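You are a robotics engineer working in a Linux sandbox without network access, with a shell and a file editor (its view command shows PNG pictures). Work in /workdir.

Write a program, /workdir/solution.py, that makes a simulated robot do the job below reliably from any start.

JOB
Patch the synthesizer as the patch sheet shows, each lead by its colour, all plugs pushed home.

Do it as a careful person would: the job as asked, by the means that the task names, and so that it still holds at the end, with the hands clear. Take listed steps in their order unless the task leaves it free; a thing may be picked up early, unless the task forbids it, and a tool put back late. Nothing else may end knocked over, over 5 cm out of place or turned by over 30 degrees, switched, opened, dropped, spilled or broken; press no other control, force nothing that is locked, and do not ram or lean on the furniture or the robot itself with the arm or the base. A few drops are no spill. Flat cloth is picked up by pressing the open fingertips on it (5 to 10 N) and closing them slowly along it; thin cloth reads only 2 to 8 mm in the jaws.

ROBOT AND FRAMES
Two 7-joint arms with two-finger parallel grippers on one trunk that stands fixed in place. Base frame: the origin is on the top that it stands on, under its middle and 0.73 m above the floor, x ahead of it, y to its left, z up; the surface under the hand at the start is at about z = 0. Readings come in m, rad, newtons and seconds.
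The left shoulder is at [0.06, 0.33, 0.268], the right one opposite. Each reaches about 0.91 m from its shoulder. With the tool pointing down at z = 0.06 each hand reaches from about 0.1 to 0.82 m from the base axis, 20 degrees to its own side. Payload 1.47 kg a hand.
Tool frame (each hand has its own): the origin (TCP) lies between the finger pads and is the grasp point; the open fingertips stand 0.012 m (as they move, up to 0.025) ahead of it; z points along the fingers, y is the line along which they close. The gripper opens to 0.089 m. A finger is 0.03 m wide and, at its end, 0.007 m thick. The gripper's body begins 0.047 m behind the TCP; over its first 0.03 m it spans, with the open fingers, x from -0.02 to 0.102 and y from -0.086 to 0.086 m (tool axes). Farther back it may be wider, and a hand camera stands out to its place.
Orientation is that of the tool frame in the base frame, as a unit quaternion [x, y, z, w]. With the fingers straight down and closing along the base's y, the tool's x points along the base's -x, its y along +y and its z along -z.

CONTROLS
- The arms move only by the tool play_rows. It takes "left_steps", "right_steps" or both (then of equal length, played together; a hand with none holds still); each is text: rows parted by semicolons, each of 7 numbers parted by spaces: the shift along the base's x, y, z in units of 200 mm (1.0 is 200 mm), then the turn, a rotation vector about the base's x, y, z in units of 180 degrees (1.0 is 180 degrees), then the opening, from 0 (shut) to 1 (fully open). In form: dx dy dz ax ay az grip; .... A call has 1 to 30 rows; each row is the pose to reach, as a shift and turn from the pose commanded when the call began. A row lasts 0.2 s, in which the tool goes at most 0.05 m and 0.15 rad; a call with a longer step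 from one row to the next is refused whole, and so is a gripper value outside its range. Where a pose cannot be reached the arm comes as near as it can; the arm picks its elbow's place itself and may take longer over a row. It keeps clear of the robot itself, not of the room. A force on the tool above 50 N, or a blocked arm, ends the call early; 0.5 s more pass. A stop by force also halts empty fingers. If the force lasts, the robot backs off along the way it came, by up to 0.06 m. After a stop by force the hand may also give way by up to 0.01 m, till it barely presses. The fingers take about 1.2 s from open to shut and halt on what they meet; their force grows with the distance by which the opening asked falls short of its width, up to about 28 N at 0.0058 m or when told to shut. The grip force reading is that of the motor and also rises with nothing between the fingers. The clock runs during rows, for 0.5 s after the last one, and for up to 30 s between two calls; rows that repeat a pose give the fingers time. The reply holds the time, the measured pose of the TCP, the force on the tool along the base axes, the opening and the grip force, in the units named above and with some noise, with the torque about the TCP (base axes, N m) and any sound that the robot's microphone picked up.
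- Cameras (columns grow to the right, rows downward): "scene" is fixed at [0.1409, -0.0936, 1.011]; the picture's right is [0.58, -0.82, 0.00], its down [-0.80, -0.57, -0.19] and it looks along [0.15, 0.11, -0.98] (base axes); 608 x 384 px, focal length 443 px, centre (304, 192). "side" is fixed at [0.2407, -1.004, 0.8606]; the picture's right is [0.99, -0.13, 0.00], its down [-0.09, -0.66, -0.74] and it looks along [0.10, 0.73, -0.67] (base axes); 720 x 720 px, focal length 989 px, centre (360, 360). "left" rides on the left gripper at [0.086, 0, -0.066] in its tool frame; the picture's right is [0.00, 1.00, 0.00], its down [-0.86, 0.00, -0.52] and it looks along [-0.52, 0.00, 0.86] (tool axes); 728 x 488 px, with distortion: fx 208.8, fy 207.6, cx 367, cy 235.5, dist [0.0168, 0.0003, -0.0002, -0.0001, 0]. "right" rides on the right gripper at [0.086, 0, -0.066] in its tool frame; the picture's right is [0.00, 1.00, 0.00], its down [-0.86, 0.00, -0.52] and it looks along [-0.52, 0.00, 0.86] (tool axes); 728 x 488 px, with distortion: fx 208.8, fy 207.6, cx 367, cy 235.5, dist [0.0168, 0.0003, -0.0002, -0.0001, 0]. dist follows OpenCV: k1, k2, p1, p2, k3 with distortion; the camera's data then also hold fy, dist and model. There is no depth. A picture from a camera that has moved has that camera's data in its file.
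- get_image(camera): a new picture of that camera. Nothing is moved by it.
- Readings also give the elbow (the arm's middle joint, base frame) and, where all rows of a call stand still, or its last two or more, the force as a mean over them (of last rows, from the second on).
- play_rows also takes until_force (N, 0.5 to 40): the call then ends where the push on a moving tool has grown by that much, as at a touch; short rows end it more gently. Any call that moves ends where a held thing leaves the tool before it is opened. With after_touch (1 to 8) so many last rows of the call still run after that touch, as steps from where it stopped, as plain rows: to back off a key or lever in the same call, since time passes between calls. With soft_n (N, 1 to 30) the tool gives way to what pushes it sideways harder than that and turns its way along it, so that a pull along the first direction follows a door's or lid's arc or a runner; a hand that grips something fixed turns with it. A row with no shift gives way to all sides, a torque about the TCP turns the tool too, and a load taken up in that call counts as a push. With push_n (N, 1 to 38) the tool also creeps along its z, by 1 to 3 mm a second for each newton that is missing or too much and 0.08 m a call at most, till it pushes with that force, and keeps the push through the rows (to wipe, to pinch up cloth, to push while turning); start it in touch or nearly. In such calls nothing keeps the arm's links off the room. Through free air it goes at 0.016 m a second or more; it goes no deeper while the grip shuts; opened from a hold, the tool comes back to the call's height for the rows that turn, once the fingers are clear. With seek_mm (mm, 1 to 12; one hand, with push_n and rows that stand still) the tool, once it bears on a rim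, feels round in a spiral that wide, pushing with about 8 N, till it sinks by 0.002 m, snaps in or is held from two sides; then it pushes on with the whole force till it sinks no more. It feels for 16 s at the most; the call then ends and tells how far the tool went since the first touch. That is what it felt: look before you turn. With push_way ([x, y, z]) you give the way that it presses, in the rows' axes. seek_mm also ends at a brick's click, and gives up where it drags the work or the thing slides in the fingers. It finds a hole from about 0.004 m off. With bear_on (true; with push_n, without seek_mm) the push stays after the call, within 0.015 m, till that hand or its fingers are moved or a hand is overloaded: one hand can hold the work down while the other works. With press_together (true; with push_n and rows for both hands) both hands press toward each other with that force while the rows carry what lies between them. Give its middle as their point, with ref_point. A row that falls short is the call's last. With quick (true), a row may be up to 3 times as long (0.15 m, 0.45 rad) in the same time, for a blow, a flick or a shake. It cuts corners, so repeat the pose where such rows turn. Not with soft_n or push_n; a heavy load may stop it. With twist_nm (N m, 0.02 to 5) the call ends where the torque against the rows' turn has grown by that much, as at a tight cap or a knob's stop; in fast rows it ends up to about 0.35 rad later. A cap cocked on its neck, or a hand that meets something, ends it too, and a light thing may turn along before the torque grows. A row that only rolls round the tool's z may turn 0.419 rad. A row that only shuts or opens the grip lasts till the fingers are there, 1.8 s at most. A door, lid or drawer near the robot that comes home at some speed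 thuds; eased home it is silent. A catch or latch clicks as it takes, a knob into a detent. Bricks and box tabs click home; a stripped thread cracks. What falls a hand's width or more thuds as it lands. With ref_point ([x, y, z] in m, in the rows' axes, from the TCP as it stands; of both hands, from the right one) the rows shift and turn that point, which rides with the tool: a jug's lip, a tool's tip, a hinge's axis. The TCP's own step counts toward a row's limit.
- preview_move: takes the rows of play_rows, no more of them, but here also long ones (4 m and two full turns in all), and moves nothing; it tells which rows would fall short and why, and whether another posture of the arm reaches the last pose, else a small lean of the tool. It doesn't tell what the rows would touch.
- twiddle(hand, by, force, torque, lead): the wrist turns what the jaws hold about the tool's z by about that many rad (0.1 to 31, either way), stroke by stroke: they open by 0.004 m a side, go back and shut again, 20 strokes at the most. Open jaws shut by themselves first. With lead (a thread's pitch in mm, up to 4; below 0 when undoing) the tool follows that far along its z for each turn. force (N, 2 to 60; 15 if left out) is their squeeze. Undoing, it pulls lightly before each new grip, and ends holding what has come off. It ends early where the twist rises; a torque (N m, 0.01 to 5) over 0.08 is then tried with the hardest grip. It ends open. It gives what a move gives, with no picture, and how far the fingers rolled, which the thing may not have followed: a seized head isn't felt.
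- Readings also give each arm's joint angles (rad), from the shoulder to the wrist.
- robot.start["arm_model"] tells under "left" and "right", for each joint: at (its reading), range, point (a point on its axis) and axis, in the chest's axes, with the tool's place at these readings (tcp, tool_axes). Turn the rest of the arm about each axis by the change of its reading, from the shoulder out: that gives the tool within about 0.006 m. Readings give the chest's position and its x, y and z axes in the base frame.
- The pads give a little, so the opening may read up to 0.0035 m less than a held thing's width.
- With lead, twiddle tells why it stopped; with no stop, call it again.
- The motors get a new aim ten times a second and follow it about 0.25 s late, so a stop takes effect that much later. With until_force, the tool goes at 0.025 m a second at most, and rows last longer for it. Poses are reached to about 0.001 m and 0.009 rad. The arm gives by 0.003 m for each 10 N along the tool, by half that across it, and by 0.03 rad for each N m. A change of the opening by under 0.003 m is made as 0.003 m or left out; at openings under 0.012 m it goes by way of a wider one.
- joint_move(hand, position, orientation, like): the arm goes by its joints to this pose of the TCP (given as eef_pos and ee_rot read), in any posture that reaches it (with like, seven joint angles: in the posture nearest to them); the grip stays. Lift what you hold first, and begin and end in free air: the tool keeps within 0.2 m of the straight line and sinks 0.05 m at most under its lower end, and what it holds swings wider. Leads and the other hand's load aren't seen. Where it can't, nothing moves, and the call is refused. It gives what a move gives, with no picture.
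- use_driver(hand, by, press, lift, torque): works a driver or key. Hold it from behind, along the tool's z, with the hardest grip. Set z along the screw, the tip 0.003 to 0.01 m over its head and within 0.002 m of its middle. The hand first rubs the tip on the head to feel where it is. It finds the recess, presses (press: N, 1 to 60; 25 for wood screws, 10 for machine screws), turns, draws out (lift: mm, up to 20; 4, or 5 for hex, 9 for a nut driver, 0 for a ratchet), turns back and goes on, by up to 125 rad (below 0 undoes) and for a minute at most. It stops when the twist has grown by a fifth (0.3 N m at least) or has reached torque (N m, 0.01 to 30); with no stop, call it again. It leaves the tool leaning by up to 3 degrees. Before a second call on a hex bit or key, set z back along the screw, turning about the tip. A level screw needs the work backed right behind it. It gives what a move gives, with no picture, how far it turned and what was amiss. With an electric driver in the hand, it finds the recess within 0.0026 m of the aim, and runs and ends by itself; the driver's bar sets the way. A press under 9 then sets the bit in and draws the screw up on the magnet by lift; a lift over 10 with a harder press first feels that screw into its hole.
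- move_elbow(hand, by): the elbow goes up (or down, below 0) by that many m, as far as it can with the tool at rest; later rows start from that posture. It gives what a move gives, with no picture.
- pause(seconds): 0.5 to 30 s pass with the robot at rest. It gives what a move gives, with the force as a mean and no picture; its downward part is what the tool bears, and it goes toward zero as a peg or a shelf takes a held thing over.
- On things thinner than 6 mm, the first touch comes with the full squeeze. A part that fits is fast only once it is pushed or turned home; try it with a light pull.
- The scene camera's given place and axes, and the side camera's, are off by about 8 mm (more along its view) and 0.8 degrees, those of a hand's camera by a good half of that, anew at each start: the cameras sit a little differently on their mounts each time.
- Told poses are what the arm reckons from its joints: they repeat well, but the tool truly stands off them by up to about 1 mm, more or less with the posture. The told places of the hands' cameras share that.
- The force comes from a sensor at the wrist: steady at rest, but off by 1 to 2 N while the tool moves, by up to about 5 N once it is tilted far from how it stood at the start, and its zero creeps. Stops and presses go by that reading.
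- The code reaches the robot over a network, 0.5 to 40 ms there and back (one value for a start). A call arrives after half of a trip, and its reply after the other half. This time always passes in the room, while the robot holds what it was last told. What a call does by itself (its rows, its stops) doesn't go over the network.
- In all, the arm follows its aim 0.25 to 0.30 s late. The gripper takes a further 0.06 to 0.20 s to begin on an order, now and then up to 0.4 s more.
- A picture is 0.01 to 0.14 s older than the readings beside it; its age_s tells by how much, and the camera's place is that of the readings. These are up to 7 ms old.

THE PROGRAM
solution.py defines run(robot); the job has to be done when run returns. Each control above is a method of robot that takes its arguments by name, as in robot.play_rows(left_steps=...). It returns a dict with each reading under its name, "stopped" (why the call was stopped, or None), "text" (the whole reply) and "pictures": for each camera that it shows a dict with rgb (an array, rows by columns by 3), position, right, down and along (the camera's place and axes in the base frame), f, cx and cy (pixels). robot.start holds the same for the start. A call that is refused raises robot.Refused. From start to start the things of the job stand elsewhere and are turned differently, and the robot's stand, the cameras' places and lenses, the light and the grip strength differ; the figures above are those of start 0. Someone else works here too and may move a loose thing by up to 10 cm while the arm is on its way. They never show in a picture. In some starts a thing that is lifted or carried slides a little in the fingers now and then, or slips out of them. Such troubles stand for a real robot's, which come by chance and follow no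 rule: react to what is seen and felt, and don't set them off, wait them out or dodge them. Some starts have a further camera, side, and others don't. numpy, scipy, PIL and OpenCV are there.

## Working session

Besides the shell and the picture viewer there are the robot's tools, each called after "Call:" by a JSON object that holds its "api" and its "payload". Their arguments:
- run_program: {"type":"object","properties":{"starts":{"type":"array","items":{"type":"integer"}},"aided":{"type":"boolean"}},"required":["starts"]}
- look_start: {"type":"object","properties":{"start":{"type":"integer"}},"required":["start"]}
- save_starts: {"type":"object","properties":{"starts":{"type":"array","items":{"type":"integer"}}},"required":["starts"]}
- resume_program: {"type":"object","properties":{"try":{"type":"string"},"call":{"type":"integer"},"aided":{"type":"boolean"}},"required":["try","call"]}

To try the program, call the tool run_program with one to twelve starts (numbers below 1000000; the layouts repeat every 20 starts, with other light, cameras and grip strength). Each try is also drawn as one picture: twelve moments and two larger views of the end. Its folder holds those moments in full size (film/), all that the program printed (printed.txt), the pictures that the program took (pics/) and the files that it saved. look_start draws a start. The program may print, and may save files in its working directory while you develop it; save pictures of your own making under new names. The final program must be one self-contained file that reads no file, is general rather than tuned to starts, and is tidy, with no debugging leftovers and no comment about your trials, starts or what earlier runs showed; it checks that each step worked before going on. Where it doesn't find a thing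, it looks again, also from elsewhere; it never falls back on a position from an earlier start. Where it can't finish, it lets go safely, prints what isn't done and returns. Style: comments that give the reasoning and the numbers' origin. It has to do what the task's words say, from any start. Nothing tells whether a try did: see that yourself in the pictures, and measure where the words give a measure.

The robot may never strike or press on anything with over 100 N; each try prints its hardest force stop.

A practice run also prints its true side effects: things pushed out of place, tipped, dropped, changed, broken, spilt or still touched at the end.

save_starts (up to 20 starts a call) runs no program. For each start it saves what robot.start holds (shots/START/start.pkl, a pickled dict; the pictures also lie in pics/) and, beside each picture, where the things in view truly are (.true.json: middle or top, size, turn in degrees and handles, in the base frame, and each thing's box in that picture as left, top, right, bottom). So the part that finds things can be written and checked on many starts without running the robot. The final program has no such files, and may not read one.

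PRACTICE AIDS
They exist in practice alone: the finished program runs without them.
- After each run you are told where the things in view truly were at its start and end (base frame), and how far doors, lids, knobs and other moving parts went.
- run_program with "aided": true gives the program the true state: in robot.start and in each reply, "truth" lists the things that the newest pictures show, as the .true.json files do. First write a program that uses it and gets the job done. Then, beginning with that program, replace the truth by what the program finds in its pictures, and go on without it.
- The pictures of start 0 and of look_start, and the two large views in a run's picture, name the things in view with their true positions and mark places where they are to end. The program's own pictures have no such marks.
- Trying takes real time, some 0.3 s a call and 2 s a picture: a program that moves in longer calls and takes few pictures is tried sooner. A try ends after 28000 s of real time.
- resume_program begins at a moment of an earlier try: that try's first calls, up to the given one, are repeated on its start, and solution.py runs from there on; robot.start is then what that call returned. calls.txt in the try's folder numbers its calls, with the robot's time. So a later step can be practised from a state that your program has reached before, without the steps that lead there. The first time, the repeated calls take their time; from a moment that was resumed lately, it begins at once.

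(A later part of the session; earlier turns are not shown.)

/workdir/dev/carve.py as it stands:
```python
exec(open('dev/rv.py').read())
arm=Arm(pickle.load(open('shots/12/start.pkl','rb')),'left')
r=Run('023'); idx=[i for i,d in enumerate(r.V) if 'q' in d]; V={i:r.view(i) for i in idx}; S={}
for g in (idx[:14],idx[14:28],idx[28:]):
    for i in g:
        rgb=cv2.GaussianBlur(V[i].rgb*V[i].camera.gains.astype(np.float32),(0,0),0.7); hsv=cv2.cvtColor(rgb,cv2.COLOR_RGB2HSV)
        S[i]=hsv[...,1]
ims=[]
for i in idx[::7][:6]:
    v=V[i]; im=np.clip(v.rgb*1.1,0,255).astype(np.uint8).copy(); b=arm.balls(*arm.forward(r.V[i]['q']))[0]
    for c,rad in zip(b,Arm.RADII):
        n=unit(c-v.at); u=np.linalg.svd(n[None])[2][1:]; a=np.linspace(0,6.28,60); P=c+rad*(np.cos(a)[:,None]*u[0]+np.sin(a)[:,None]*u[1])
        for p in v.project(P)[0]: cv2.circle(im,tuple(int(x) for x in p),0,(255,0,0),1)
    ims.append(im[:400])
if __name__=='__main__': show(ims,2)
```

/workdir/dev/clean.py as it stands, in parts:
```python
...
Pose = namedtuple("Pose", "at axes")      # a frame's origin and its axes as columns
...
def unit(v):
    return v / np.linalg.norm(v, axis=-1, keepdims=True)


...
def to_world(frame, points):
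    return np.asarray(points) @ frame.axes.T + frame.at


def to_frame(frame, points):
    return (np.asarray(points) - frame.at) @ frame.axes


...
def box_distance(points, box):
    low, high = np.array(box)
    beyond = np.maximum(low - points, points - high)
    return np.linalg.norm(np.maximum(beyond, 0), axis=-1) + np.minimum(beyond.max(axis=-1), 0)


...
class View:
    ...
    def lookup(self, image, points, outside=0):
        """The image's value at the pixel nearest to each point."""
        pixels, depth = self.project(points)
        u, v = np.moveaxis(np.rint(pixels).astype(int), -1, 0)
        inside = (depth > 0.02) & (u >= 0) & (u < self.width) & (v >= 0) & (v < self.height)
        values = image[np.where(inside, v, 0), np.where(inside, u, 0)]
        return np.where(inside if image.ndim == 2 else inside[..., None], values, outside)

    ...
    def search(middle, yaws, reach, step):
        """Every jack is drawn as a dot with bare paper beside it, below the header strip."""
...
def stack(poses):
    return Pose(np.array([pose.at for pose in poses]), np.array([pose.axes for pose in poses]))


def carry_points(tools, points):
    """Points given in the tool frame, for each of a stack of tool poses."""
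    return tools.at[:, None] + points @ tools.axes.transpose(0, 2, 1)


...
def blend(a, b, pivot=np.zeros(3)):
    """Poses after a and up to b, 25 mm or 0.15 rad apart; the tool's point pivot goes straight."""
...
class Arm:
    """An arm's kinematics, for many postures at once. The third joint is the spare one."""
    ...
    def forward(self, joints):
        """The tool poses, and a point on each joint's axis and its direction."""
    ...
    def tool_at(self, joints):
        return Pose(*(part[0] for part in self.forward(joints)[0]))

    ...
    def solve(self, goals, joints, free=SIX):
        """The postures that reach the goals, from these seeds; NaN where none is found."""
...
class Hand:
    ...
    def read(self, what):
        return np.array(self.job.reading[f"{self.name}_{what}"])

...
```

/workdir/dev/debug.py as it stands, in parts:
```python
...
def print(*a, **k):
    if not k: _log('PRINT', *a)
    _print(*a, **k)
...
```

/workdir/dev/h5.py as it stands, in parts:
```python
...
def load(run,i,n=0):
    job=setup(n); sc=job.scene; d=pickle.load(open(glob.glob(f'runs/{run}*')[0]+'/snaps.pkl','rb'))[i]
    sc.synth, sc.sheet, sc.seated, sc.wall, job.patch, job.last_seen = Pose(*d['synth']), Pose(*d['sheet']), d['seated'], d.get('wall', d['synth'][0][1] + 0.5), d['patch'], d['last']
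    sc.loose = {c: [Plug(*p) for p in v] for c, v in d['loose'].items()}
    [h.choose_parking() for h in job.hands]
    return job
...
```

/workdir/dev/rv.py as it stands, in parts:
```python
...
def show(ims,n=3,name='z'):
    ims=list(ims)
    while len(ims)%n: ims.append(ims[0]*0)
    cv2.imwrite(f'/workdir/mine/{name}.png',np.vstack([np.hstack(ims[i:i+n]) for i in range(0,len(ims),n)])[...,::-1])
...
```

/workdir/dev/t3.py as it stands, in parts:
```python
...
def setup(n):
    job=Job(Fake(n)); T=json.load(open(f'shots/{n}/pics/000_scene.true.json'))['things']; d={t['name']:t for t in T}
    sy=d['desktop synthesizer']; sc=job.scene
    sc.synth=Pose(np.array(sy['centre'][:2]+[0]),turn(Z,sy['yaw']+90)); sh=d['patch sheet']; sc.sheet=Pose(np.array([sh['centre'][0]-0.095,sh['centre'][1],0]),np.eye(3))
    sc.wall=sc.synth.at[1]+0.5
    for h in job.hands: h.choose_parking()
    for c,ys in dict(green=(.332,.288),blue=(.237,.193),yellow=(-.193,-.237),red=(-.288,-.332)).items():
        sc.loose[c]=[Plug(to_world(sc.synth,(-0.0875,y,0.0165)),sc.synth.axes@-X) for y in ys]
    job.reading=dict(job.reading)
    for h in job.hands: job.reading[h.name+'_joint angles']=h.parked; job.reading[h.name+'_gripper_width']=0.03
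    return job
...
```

View /workdir/mine/z.png

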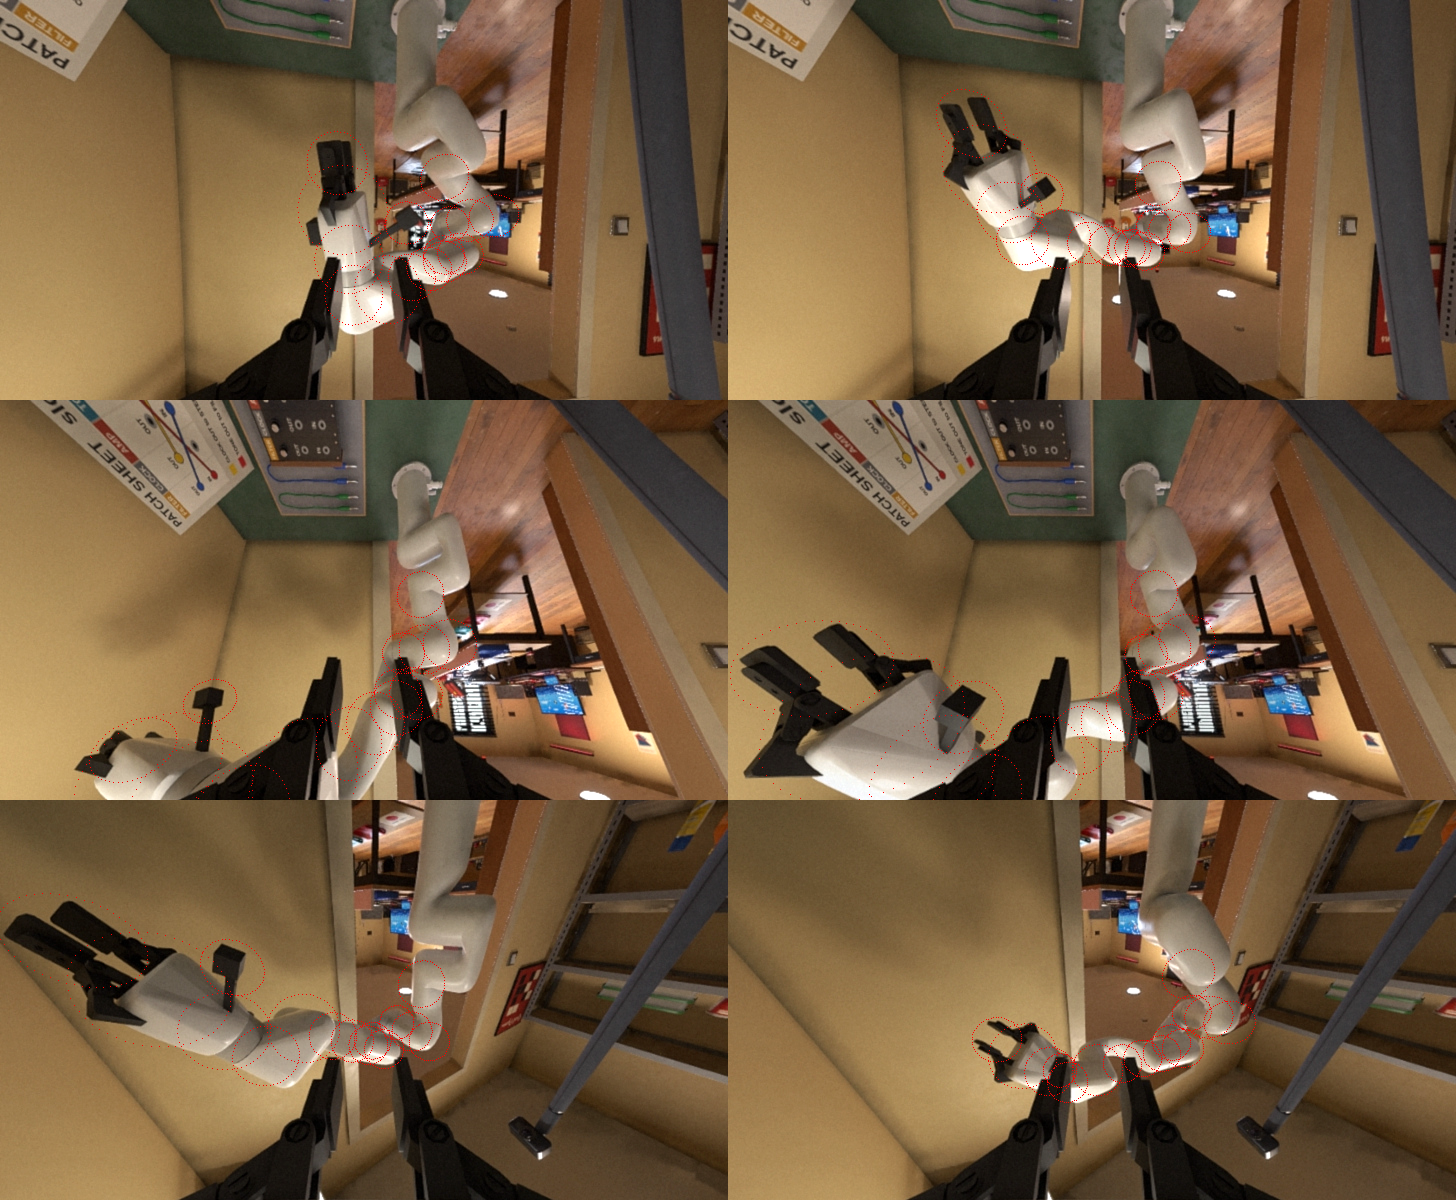

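```bash
cd /workdir && cat > dev/carve2.py <<'E'
exec(open('dev/carve.py').read().replace("if __name__=='__main__': show","if 0: show"))
BG={}
for g in (idx[:14],idx[14:28],idx[28:]):
    st=np.array([cv2.GaussianBlur(V[i].rgb,(0,0),0.6) for i in g]); sat=np.array([S[i] for i in g])
    for k,i in enumerate(g):
        val=st[k].max(axis=2)
        BG[i]=(S[i]>0.30)&(val>45)
def frames(q):
    T,p,w=arm.forward(np.array(q,float)); p,w=p[0],w[0]; elbow,wrist=p[3],p[4]
    f=w[4]*np.sign(w[4]@(wrist-elbow)); u=unit(w[2]*np.sign(w[2]@(elbow-p[1])))
    F=lambda o,x,y:Pose(o,np.column_stack([x,y,np.cross(x,y)]))
    return {3:F(elbow,u,w[3]),4:F(wrist,f,w[3]),5:F(wrist,f,w[5]),6:F(wrist,T.axes[0,:,2],w[5])}
if __name__=='__main__':
  out=[]; VOX={}
  for link,box in ((3,((-.2,.1),(-.13,.13),(-.13,.13))),(4,((-.42,-.12),(-.13,.13),(-.16,.16))),(5,((-.2,.1),(-.13,.13),(-.13,.13))),(6,((-.15,.15),(-.13,.13),(-.15,.15)))):
    ax=[np.arange(a,b,0.0025) for a,b in box]; G=np.stack(np.meshgrid(*ax,indexing='ij'),-1).astype(np.float32); votes=np.zeros(G.shape[:3],int)
    for i in idx: votes+=V[i].lookup(BG[i],to_world(frames(r.V[i]['q'])[link],G),False)
    occ=votes<2; VOX[link]=G[occ]
    row=[]
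    for a,(h,v_) in ((2,(0,1)),(1,(0,2)),(0,(1,2))):
        im=np.zeros((340,340,3),np.uint8); pr=np.clip(occ.sum(axis=a)*8,0,255).astype(np.uint8)+0; pr=np.where(pr>0,np.maximum(pr,70),0).astype(np.uint8)
        pr=cv2.resize(pr.T,None,fx=2.5,fy=2.5,interpolation=cv2.INTER_NEAREST); im[:pr.shape[0],:pr.shape[1]]=pr[:340,:340,None]
        for t in np.arange(-.5,.3,0.05):
            x=int((t-box[h][0])*1000); y=int((t-box[v_][0])*1000)
            if 0<=x<340: im[::4,x]=(255,255,0) if abs(t)<1e-6 else (255,0,0); cv2.putText(im,'%d'%round(t*100),(x,335),0,0.35,(0,255,0),1)
            if 0<=y<340: im[y,::4]=(255,255,0) if abs(t)<1e-6 else (255,0,0); cv2.putText(im,'%d'%round(t*100),(315,y),0,0.35,(0,255,0),1)
        cv2.putText(im,'L%d %s%s'%(link,'xyz'[h],'xyz'[v_]),(5,15),0,0.5,(0,255,255),1); row.append(im)
    out+=row
  show(out,3); pickle.dump(VOX,open('mine/vox.pkl','wb'))
E
python3 dev/carve2.py
```

```text
(no output)
```

View /workdir/mine/z.png

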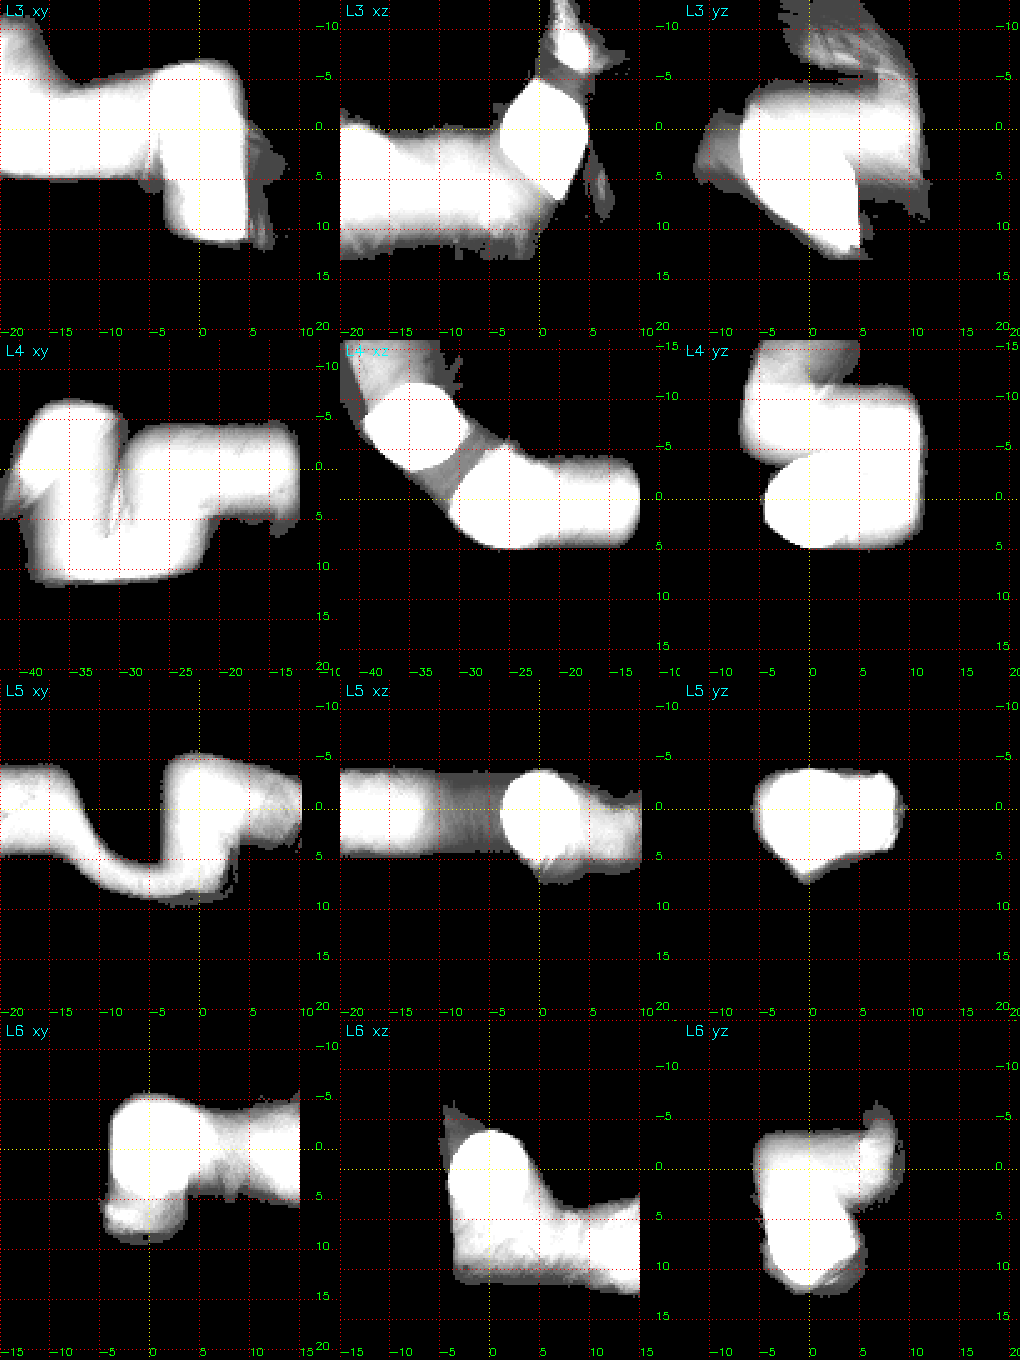

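```bash
cd /workdir && cat > /tmp/a.py <<'E'
exec(open('dev/clean.py').read()); import pickle
np.set_printoptions(precision=3,suppress=True,linewidth=200)
arm=Arm(pickle.load(open('shots/12/start.pkl','rb')),'left')
def frames(q):
    T,p,w=arm.forward(np.array(q,float)); p,w=p[0],w[0]; elbow,wrist=p[3],p[4]
    f=w[4]*np.sign(w[4]@(wrist-elbow))
    F=lambda o,x,y:Pose(o,np.column_stack([x,y,np.cross(x,y)]))
    return {4:F(wrist,f,w[3]),5:F(wrist,f,w[5]),6:F(wrist,T.axes[0,:,2],w[5])}, np.sign(w[4]@(wrist-elbow)), to_frame(F(wrist,f,w[3]),elbow), to_frame(F(wrist,T.axes[0,:,2],w[5]),T.at[0])
print(frames([0,0,0,1,0,1,0])[1:])
RIMS=((4,-0.3425,0.097,-0.0775,0.048),(4,-0.3425,-0.052,-0.0775,0.048),(4,-0.30,0.097,-0.04,0.048),(4,-0.26,0.097,0,0.048),(5,-0.075,0.07,0,0.039),(5,0,0.073,0,0.039),(5,0,-0.038,0,0.039))
a=np.radians(np.arange(0,360,45))
S={0:(0.371,0.0),2:(0.368,-0.081),6:(0.366,-0.012),10:(0.32,-0.023)}
import json
S[0]=tuple([t for t in json.load(open('shots/0/pics/000_scene.true.json'))['things'] if t['name']=='desktop synthesizer'][0]['centre'][:2])
for n,q in ((0,[-0.25,-0.69,-0.18,2.79,0.83,1.57,-2.17]),(2,[0.47,-0.23,0.19,2.14,0.05,1.23,-2.51]),(2,[0.05,-0.1,0.32,1.89,0.14,0.94,-2.59]),(2,[1.22,-0.33,0.15,2.43,-1.02,0.8,-1.47]),(2,[0.57,-0.09,0.04,2.2,0.05,1.63,2.46]),(2,[1.17,-0.33,0.18,2.21,-0.62,1.,-1.71]),(2,[-0.17,0.1,0.59,1.62,0.3,1.58,-3.06]),(2,[0.01,-0.46,0.09,2.54,0.2,0.83,2.54]),(10,[0.25,-0.41,-0.12,2.36,0.91,1.54,1.07]),(6,[-0.62,-0.93,0.01,2.58,0.46,1.84,2.02]),(6,[-0.02,-1.36,-0.26,2.67,0.54,1.47,0.64]),(6,[-0.59,-0.89,0.02,2.51,0.44,1.85,2.06])):
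    F=frames(q)[0]; sx,sy=S[n]; d=[]
    for l,x,y,z,R in RIMS:
        P=to_world(F[l],np.c_[x+(R-0.015)*np.cos(a),y+0*a,z+(R-0.015)*np.sin(a)]); P=np.vstack([P,P.mean(0)]); k=box_distance(P,((sx-0.253,sy+0.5,-1),(2,2,2)))-0.015; d.append(k.min())
    i=int(np.argmin(d)); l,x,y,z,R=RIMS[i]
    print(n,np.array(d),'rim',i,to_world(F[l],(x,y,z))-(sx,sy,0))
E
python3 /tmp/a.py; grep -B4 REFUSED runs/021*/log.txt | cut -c1-420 | sed -E 's/runs.021_//; s/  +/ /g; s/([0-9]\.[0-9]{3})[0-9]+/\1/g'
```

```text
(np.float64(-1.0), array([-0.342,  0.   , -0.078]), array([ 0.247, -0.   ,  0.076]))
0 [ 0.206  0.244  0.15   0.096  0.015 -0.007  0.038] rim 5 [-0.183  0.471  0.367]
2 [0.005 0.153 0.013 0.044 0.174 0.214 0.303] rim 0 [-0.268  0.487  0.569]
2 [-0.001  0.148  0.008  0.026  0.118  0.141  0.245] rim 0 [-0.254  0.484  0.568]
2 [-0.018  0.123  0.037  0.09   0.298  0.361  0.326] rim 0 [-0.236  0.472  0.567]
2 [-0.006  0.143  0.024  0.055  0.173  0.207  0.299] rim 0 [-0.232  0.475  0.565]
2 [-0.017  0.127  0.034  0.083  0.284  0.353  0.354] rim 0 [-0.241  0.472  0.568]
2 [-0.012  0.127  0.006  0.022  0.127  0.156  0.252] rim 0 [-0.192  0.483  0.55 ]
2 [ 0.083  0.17   0.028 -0.006  0.027  0.029  0.139] rim 3 [-0.273  0.493  0.585]
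10 [0.028 0.171 0.02  0.021 0.087 0.096 0.164] rim 2 [-0.259  0.466  0.572]
6 [ 0.29   0.326  0.245  0.202  0.043 -0.007  0.072] rim 5 [-0.227  0.475  0.504]
6 [0.294 0.338 0.262 0.232 0.063 0.005 0.085] rim 5 [-0.269  0.466  0.484]
6 [ 0.278  0.318  0.233  0.191  0.038 -0.006  0.077] rim 5 [-0.215  0.476  0.524]
start3/log.txt-[1009] TRUTH [('y', [0.273, -0.147, 0.017], -134.0, 82), ('y', [0.31, -0.091, 0.076], -109.0, 0)]
start3/log.txt-[1009] draw_out yellow
start3/log.txt-[1013] play_ r #586 t1327 [0.245, -0.200, 0.057] q [ 0.61 -0.47 -0.03 3.04 0.02 0.64 0.41] F [0.3, -0.2, -0.1] w 0.006 3.5 
start3/log.txt-[1015] joint r #587 t1329 [0.245, -0.200, 0.058] q [-0. -0.58 0.76 3. 0.63 0.76 -0.01] dq0.01 F [0.3, -0.2, 0.1] w 0.006 
start3/log.txt:[1015] REFUSED joint_move {'hand': 'right', 'position': [0.245, -0.200, 0.057], 'orientation': [0.996, 0.078, -0.034, 0.003], 'like': [-0.120, -0.647, 0.9, 2.988, 0.752, 0.818, -0.091]} the robot refused a move: it fo
--
start6/log.txt-[ 483] joint l #319 t670 [0.274, 0.340, 0.276] q [-0.14 -0.92 -0.13 2.62 0.15 1.5 -0.87] dq0.02 F [-0.2, -0.5, -0.4] w 0.035 ['stops so far: 7']
start6/log.txt-[ 483] joint l #320 t672 [0.249, 0.327, 0.259] q [-0.21 -1.03 -0.17 2.72 0.23 1.53 0. ] dq0.01 F [-0.5, -0.4, -0.5] w 0.035 ['stops so far: 7']
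start6/log.txt-[ 484] joint l #321 t674 [0.231, 0.307, 0.245] q [-0.28 -1.15 -0.21 2.84 0.32 1.57 0.87] dq0.01 F [-0.4, -0.4, -0.4] w 0.035 ['stops so far: 7']
start6/log.txt-[ 485] joint l #322 t675 [0.219, 0.281, 0.233] q [-0.33 -1.26 -0.27 2.95 0.4 1.6 1.76] dq0.01 F [-0.4, -0.5, -0.5] w 0.035 ['stops so far: 7']
start6/log.txt:[ 485] REFUSED joint_move {'hand': 'left', 'position': [0.216, 0.273, 0.230], 'orientation': [0.306, 0.883, -0.306, 0.176], 'like': [-0.342, -1.305, -0.300, 2.986, 0.415, 1.612, 2.057]} the robot refused a move: it 
```

```bash
cd /workdir && ./sg 021_start10 3 . 330 | grep -A22 "NOTE" | cut -c1-250| head -30; echo; ./sg 021_start10 5 . 170 | sed -n '/^leave/,$p' | head -60
```

```text
NOTE t639 ['the left forearm leant on something, up to 46 N', 
play_ l #297 t639 [0.329, 0.1005, 0.341] q [ 0.25 -0.41 -0.12 2.36 0.91 1.54 1.07] F [0.4, 0.7, -1.7] w 0.0147 3.5 ['the left forearm leant on something, up to 46 N', 
<- regrip TROUBLE the left arm was stopped: stopped in row 9 (left hand): the arm was blocked (forearm on something outside); the commanded pose is now the measured one 
<- plug_in TROUBLE the left arm was stopped: stopped in row 9 (left hand): the arm was blocked (forearm on something outside); the commanded pose is now the measured one 
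PRINT Trouble: the left arm was stopped: stopped in row 9 (left hand): the arm was blocked (forearm on something outside); the commanded pose is now the measured one.
let_go green
let_go green
lay_down green
play_ l #298 t643 [0.3294, 0.0428, 0.3293] q [ 0.35 -0.26 -0.02 2.21 0.86 1.51 0.88] F [-0.3, 0.2, -1.6] w 0.0147 3.5 [
play_ l #299 t647 [0.3271, -0.0372, 0.3222] q [ 0.47 -0.05 0.12 1.96 0.72 1.46 0.71] F [-0.1, 0.3, -1.3] w 0.0147 3.5 [
play_ l #300 t651 [0.3185, -0.1199, 0.3171] q [0.61 0.18 0.24 1.63 0.47 1.44 0.62] F [-0.6, 0.0, -1.0] w 0.0147 3.5 [
play_ l #301 t655 [0.3034, -0.2024, 0.3152] q [0.8 0.45 0.32 1.24 0.16 1.51 0.52] F [-0.8, 0.0, -0.8] w 0.0147 3.5 [
joint l #302 t656 [0.3039, -0.2033, 0.3153] q [ 1.03 0.44 -0.02 1.23 0.29 1.53 0.45] F [-0.7, 0.3, -0.8] w 0.0147 [
play_ l #303 t660 [0.2852, -0.272, 0.3026] q [1.17 0.74 0.02 0.77 0.08 1.66 0.29] F [-0.3, 0.0, -0.4] w 0.0147 3.5 [
joint l #304 t661 [0.2848, -0.2726, 0.3021] q [ 1.04 0.75 0.3 0.77 -0.11 1.66 0.36] F [-1.2, -0.1, -0.4] w 0.0147 [
play_ l #305 t665 [0.2782, -0.3014, 0.2457] q [ 1.11 0.8 0.28 0.85 -0.2 1.51 0.27] F [-0.6, 0.0, -0.5] w 0.0147 3.5 [
play_ l #306 t669 [0.2784, -0.3017, 0.1494] q [ 1.07 0.8 0.28 1.13 -0.21 1.24 0.29] F [-0.4, -0.1, -0.4] w 0.0145 3.5 [
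play_ l #307 t674 [0.2778, -0.3017, 0.0535] q [ 1.07 0.9 0.26 1.24 -0.24 1.03 0.31] F [-0.3, -0.4, -0.1] w 0.0145 3.5 [
play_ l #308 t677 [0.2777, -0.302, 0.0338] q [ 1.07 0.93 0.26 1.24 -0.24 1. 0.31] F [-0.6, 0.1, 0.5] w 0.0145 3 [
play_ l #309 t678 [0.2776, -0.302, 0.0338] q [ 1.07 0.93 0.26 1.24 -0.24 1. 0.31] F [-0.5, -0.1, -0.2] w 0.0283 [
play_ l #310 t683 [0.2771, -0.3017, 0.1263] q [ 1.07 0.82 0.28 1.17 -0.22 1.18 0.3 ] F [-0.6, -0.1, -0.6] w 0.0283 3 [
play_ l #311 t687 [0.2781, -0.302, 0.2176] q [ 1.09 0.79 0.28 0.95 -0.2 1.42 0.28] F [-0.4, -0.2, -0.5] w 0.0283 3 [
play_ l #312 t691 [0.2775, -0.3012, 0.2886] q [ 1.19 0.96 0.22 0.42 -0.18 1.76 0.23] F [-0.7, -0.2, -0.4] w 0.0283 3 ['left hand out of reach, approached as far as the arm can: row 10 (row 10: the arm is stretched; short by 0.006 m and 0.0 rad)', 

leave blue
joint r #442 t1004 [0.3111, 0.1239, 0.1034] q [ 1.08 0.89 0.25 1.15 -0.48 1.82 -0.34] F [0.6, 1.1, 1.6] w 0.026 [
play_ r #443 t1005 [0.3111, 0.1239, 0.1034] q [ 1.08 0.89 0.25 1.15 -0.48 1.82 -0.34] F [0.5, 1.1, 1.6] w 0.0359 [
view 54 right [0.298 0.231 0.096]
play_ r #444 t1008 [0.3069, 0.1582, 0.1157] q [ 1.16 1.06 0.23 0.81 -0.49 1.98 -0.39] F [0.5, 1.1, 1.6] w 0.0359 3 [
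play_ r #445 t1012 [0.3057, 0.1567, 0.2056] q [ 1.24 1.16 0.15 0.36 -0.52 2.28 -0.55] F [0.3, 1.0, 1.7] w 0.0359 3 ['right hand out of reach, approached as far as the arm
play_ r #446 t1013 [0.3054, 0.1551, 0.2144] q [ 1.25 1.14 0.14 0.38 -0.52 2.29 -0.55] F [0.5, 1.0, 1.4] w 0.0359 3 ['right hand out of reach, approached as far as the arm
play_ r #447 t1017 [0.307, 0.1576, 0.1401] q [ 1.19 1.05 0.17 0.75 -0.46 2.04 -0.43] F [0.4, 1.1, 1.6] w 0.0359 8 [
PRINT The right hand is held back on its way up.
play_ r #448 t1018 [0.304, 0.1712, 0.1399] q [ 1.25 1.26 0.11 0.37 -0.46 2.18 -0.51] F [0.4, 1.1, 1.5] w 0.0359 3 ['right hand out of reach, approached as far as the arm 
play_ r #449 t1020 [0.3022, 0.1697, 0.1562] q [ 1.31 1.21 -0.17 0.43 -0.23 2.16 -0.56] F [0.5, 1.0, 1.7] w 0.0359 3 ['right hand out of reach, approached as far as the ar
play_ r #450 t1021 [0.3041, 0.1704, 0.1404] q [ 1.33 1.21 -0.22 0.48 -0.18 2.12 -0.56] F [0.5, 1.1, 1.6] w 0.0359 8 [
PRINT The right hand is held back on its way up.
play_ r #451 t1024 [0.3125, 0.1092, 0.1394] q [ 1.35 0.78 -0.21 1.24 -0.23 1.78 -0.52] F [-0.1, 1.9, 1.2] w 0.0357 3 [
play_ r #452 t1026 [0.3131, 0.1099, 0.1452] q [ 1.35 0.78 -0.21 1.22 -0.23 1.79 -0.52] F [0.0, 1.8, 0.7] w 0.0357 3 [
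play_ r #453 t1027 [0.3123, 0.1084, 0.1396] q [ 1.35 0.78 -0.21 1.25 -0.24 1.77 -0.52] F [0.5, 1.5, 1.6] w 0.0359 8 [
joint r #454 t1028 [0.3122, 0.1084, 0.1391] q [ 1.03 0.79 0.3 1.23 -0.5 1.85 -0.35] F [-0.4, 1.5, -0.2] w 0.0357 [
PRINT The right hand is held back on its way up.
play_ r #455 t1030 [0.2924, 0.1239, 0.1393] q [ 1.08 0.83 0.3 1.16 -0.49 1.89 -0.32] F [2.8, 0.2, 1.6] w 0.0359 3 [
play_ r #456 t1031 [0.2921, 0.1246, 0.1475] q [ 1.08 0.82 0.3 1.15 -0.49 1.91 -0.33] F [1.5, 0.7, 2.1] w 0.0359 3 [
play_ r #457 t1032 [0.2927, 0.1236, 0.1393] q [ 1.08 0.83 0.3 1.16 -0.49 1.89 -0.32] F [1.7, 1.3, 3.5] w 0.0359 8 [
joint r #458 t1034 [0.2925, 0.1235, 0.1389] q [ 0.93 0.88 0.57 1.15 -0.65 1.96 -0.24] F [1.9, 1.3, 0.5] w 0.0359 [
PRINT The right hand is held back on its way up.
play_ r #459 t1037 [0.3488, 0.1578, 0.1393] q [ 1.17 1.24 0.19 0.4 -0.56 2.15 -0.56] F [0.5, 1.1, 1.8] w 0.0359 3 ['right hand out of reach, approached as far as the arm 
play_ r #460 t1039 [0.3479, 0.1554, 0.1608] q [ 1.18 1.22 0.18 0.38 -0.56 2.18 -0.58] F [0.6, 1.2, 1.5] w 0.0359 3 ['right hand out of reach, approached as far as the arm
play_ r #461 t1040 [0.3488, 0.1573, 0.1396] q [ 1.17 1.19 0.16 0.51 -0.52 2.1 -0.54] F [0.5, 1.0, 1.5] w 0.0359 8 [
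PRINT The right hand is held back on its way up.
play_ r #462 t1043 [0.3116, 0.1694, 0.1386] q [ 1.24 1.26 0.14 0.36 -0.49 2.18 -0.52] F [0.4, 1.1, 1.6] w 0.0359 3 ['right hand out of reach, approached as far as the arm
play_ r #463 t1045 [0.3109, 0.1674, 0.1607] q [ 1.31 1.2 -0.18 0.43 -0.23 2.16 -0.58] F [0.5, 1.2, 1.4] w 0.0359 3 ['right hand out of reach, approached as far as the arm
play_ r #464 t1046 [0.3115, 0.169, 0.1389] q [ 1.31 1.18 -0.16 0.53 -0.24 2.09 -0.56] F [0.5, 0.9, 1.6] w 0.0359 8 [
PRINT The right hand is held back on its way up.
play_ r #465 t1049 [0.3459, 0.128, 0.1385] q [ 1.27 0.93 -0.16 0.98 -0.27 1.87 -0.56] F [0.3, 1.1, 1.5] w 0.0359 3 [
play_ r #466 t1054 [0.3464, 0.128, 0.2265] q [ 1.26 0.93 -0.17 0.73 -0.3 2.1 -0.65] F [0.3, 0.9, 1.6] w 0.0359 3 [
play_ r #467 t1056 [0.3459, 0.1258, 0.2618] q [ 1.3 1.04 -0.4 0.48 -0.17 2.25 -0.78] F [0.6, 1.2, 1.5] w 0.0359 3 ['right hand out of reach, approached as far as the arm 
play_ r #468 t1059 [0.3452, 0.128, 0.2045] q [ 1.41 0.94 -0.48 0.84 -0.09 2. -0.72] F [0.5, 1.1, 1.7] w 0.0359 8 [
joint r #469 t1061 [0.3452, 0.1278, 0.2044] q [ 1.06 0.92 0.3 0.81 -0.58 2.1 -0.48] F [0.3, 1.1, 1.4] w 0.0359 [
PRINT The right hand is held back on its way up.
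play_ r #470 t1064 [0.2761, 0.1189, 0.2042] q [ 1.08 0.76 0.35 1.11 -0.49 2.03 -0.32] F [0.4, 1.1, 1.7] w 0.0359 3 [
play_ r #471 t1068 [0.2758, 0.119, 0.2926] q [ 1.15 0.79 0.32 0.79 -0.53 2.28 -0.43] F [0.7, 1.2, 1.5] w 0.0359 3 [
joint r #472 t1070 [0.2754, 0.1191, 0.2927] q [ 1.04 0.83 0.62 0.78 -0.7 2.34 -0.35] F [0.5, 1.3, 1.5] w 0.0359 [
play_ r #473 t1071 [0.2766, 0.1185, 0.3138] q [ 1.11 0.88 0.58 0.62 -0.74 2.42 -0.42] F [0.4, 1.1, 1.5] w 0.0359 3 [
joint r #474 t1072 [0.2768, 0.1187, 0.3135] q [ 1.03 0.95 0.94 0.59 -1. 2.51 -0.35] dq0.04 F [0.5, 1.1, 1.5] w 0.0359 [
TRUTH [('b', [0.315, 0.102, 0.076], -163.0, 0), ('b', [0.226, 0.16, 0.017], -99.0, 90)]
TRUTH [('b', [0.315, 0.102, 0.076], -163.0, 0), ('b', [0.226, 0.16, 0.017], -99.0, 90)]
```

```bash
cd /workdir && cat > dev/wall.py <<'E'
exec(open('dev/clean.py').read()); import pickle,glob,re,json
np.set_printoptions(precision=3,suppress=True,linewidth=200)
arm=Arm(pickle.load(open('shots/12/start.pkl','rb')),'left')
RIMS=((4,-0.3425,0.097,-0.0775,0.048),(4,-0.3425,-0.052,-0.0775,0.048),(4,-0.30,0.097,-0.04,0.048),(4,-0.26,0.097,0,0.048),(5,-0.075,0.07,0,0.039),(5,0,0.073,0,0.039),(5,0,-0.038,0,0.039))
a=np.radians(np.arange(0,360,20))
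def pts(q):
    T,p,w=arm.forward(np.array(q,float)); out=[]
    for l,x,y,z,R in RIMS:
        f=-w[:,4]; h=w[:,3 if l==4 else 5]; A=np.stack([f,h,np.cross(f,h)],-1)
        out.append(carry_points(Pose(p[:,4],A),np.c_[x+(R-0.015)*np.cos(a),y+0*a,z+(R-0.015)*np.sin(a)]))
    return np.concatenate(out,1)
im=np.zeros((900,1300,3),np.uint8); k=3500
px=lambda P:np.c_[(P[:,0]+0.42)*k,(0.62-P[:,1])*k].astype(int)
C=[]
for f in sorted(glob.glob('runs/*/log.txt')):
    n=int(re.search(r'start(\d+)',f).group(1))%20
    s=np.array([t for t in json.load(open(f'shots/{n}/pics/000_scene.true.json'))['things'] if t['name']=='desktop synthesizer'][0]['centre'][:2]+[0])
    Q=[]
    for l in open(f):
        m=re.search(r'(joint|play_) l .* q \[([^]]*)\]',l)
        if not m: continue
        q=np.array(m.group(2).split(),float)
        if 'leant' in l:
            if 'blocked' in l: C.append((n,pts(q)[0]-s))
        else: Q.append(q)
    if Q:
        P=(pts(Q)-s).reshape(-1,3); P=P[P[:,1]>0.44]
        for p in px(P): cv2.circle(im,tuple(map(int,p)),int(0.015*k),(0,90,0),-1)
for n,P in C:
    m=np.zeros(im.shape[:2],np.uint8)
    for p in px(P): cv2.circle(m,tuple(map(int,p)),int(0.015*k),1,-1)
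    cv2.drawContours(im,cv2.findContours(m,cv2.RETR_EXTERNAL,cv2.CHAIN_APPROX_NONE)[0],-1,{0:(255,255,0),2:(0,0,255),6:(255,0,255),10:(0,255,255)}[n],1)
for y in np.arange(0.4,0.6,0.02): j=int((0.62-y)*k); im[j,::6]=200; cv2.putText(im,'%.2f'%y,(0,j),0,0.5,(255,255,255))
for x in np.arange(-0.4,-0.06,0.05): j=int((x+0.42)*k); im[::6,j]=200; cv2.putText(im,'%.2f'%x,(j,20),0,0.5,(255,255,255))
cv2.rectangle(im,tuple(map(int,px(np.array([[-0.253,0.5]]))[0])),tuple(map(int,px(np.array([[-0.184,0.6]]))[0])),(255,255,255),1)
cv2.imwrite('mine/z.png',im[:720])
E
python3 dev/wall.py
```

```text
(no output)
```

View /workdir/mine/z.png

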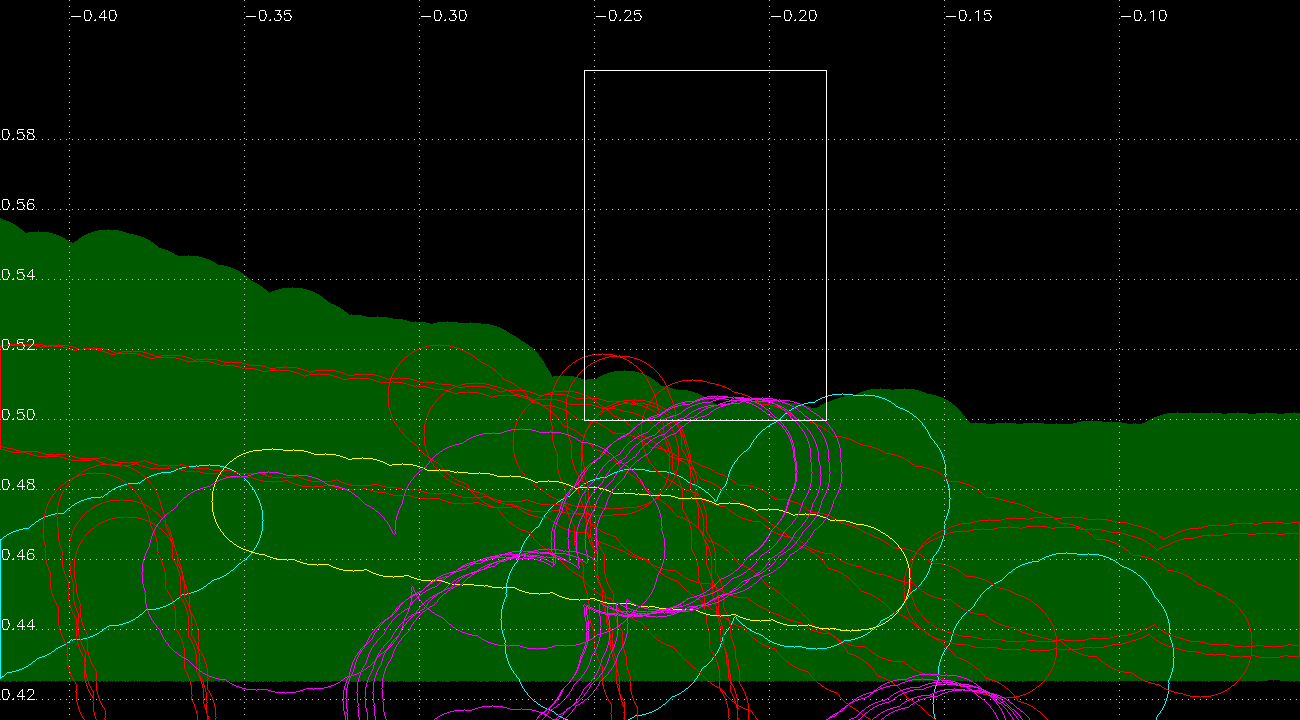

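```bash
cd /workdir && cat > /tmp/a.py <<'E'
exec(open('dev/wall.py').read().split("im=np.zeros")[0])
Q=np.array([[0.05,-0.7,0.02,2.7,0.66,1.1,1.75],[0.07,-0.7,-0.03,2.5,0.63,1.32,1.78],[0.22,-0.57,-0.14,2.46,0.78,1.4,1.4],[0.25,-0.41,-0.12,2.36,0.91,1.54,1.07]])
box=((0.067,0.477,-1),(2,2,2))
print((box_distance(pts(Q),box)-0.015).min(1))
a_,b_=arm.tool_at(Q[2]),arm.tool_at(Q[3]); q=Q[2:3]
for p in blend(a_,b_):
    q=arm.solve(p,q,Arm.SEVEN); print(q,(box_distance(pts(q),box)-0.015).min(1))
E
python3 /tmp/a.py; grep -n "639\.\|636\.\|638\." runs/021_start10/calls.txt | cut -c1-600; grep "#297" runs/021_start10/log.txt | cut -c150-900
```

```text
[0.039 0.033 0.009 0.019]
[[ 0.265 -0.524 -0.163  2.433  0.818  1.432  1.296]] [0.006]
[[ 0.307 -0.473 -0.184  2.401  0.854  1.469  1.192]] [0.007]
[[ 0.348 -0.417 -0.201  2.364  0.887  1.511  1.09 ]] [0.007]
363:363 639.0 s play_rows
890:890 1636.9 s play_rows
891:891 1638.0 s joint_move
 leant on something, up to 46 N', 'hardest press of base, trunk or arm so far: 42 N', 'stops so far: 1', 'stopped in row 9 (left hand): the arm was blocked (forearm on something outside); the commanded pose is now the measured one']
```

```bash
cd /workdir && cat > /tmp/a.py <<'E'
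s=open('dev/carve2.py').read()
s=s.replace("return {3:","a=unit(np.cross(w[1],Z)); return {1:F(p[1],Z,w[1]),2:F(p[1],u,w[1]),3:")
import re
s=s.replace("((3,((-.2,.1),(-.13,.13),(-.13,.13))),(4,((-.42,-.12),(-.13,.13),(-.16,.16))),(5,((-.2,.1),(-.13,.13),(-.13,.13))),(6,((-.15,.15),(-.13,.13),(-.15,.15))))","((1,((-.25,.08),(-.16,.16),(-.13,.13))),(2,((-.08,.25),(-.16,.16),(-.13,.13))))")
exec(s)
E
python3 /tmp/a.py; grep -h "REFUSED joint" runs/*/log.txt | sed -E "s/.*'hand': '(\w+)'.*'like': (\[[^]]*\]).*/\1 \2/; s/([0-9]\.[0-9]{3})[0-9]+/\1/g"
```

```text
right [-0.103, -0.807, 0.9, 3.051, 0.838, 0.865, -0.008]
right [-0.105, -0.810, 0.9, 3.052, 0.839, 0.867, -0.020]
right [-0.105, -0.805, 0.9, 3.050, 0.837, 0.864, -0.017]
right [-0.104, -0.806, 0.9, 3.051, 0.837, 0.865, -0.018]
right [-0.105, -0.805, 0.9, 3.050, 0.837, 0.864, -0.017]
right [-0.105, -0.811, 0.9, 3.053, 0.839, 0.868, -0.015]
right [1.119, 0.485, 0.299, 1.572, -0.344, 1.102, -1.558]
right [1.111, 0.502, 0.299, 1.583, -0.330, 1.075, -1.555]
right [1.117, 0.487, 0.299, 1.568, -0.336, 1.105, -1.555]
right [-2.235, -0.997, 0.299, 2.697, 0.491, 1.956, 1.518]
right [-2.226, -1.175, 0.6, 2.727, 0.785, 2.212, 1.075]
left [1.287, 0.252, -1.110e-16, 1.912, 0.086, 0.987, -1.743]
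left [1.282, 0.253, -1.110e-16, 1.909, 0.101, 0.991, -1.754]
left [1.289, 0.252, -1.110e-16, 1.912, 0.078, 0.985, -1.735]
left [1.285, 0.253, -1.110e-16, 1.910, 0.092, 0.988, -1.745]
left [1.285, 0.253, -1.110e-16, 1.911, 0.091, 0.988, -1.748]
left [1.284, 0.253, -1.110e-16, 1.910, 0.094, 0.989, -1.748]
right [0.640, 0.211, 0.9, 1.953, -0.280, 1.126, -1.632]
right [0.585, 0.160, 0.9, 2.016, -0.146, 1.029, -1.757]
right [0.584, 0.160, 0.9, 2.016, -0.146, 1.029, -1.759]
left [0.910, 0.685, 0.6, 1.676, -0.819, 1.163, -0.828]
left [1.089, 0.322, 0.082, 1.577, -0.016, 0.983, -1.590]
left [1.262, 0.293, 0.045, 1.799, 0.029, 0.956, -1.749]
right [-0.120, -0.647, 0.9, 2.988, 0.752, 0.818, -0.091]
left [-0.342, -1.305, -0.300, 2.986, 0.415, 1.612, 2.057]
```

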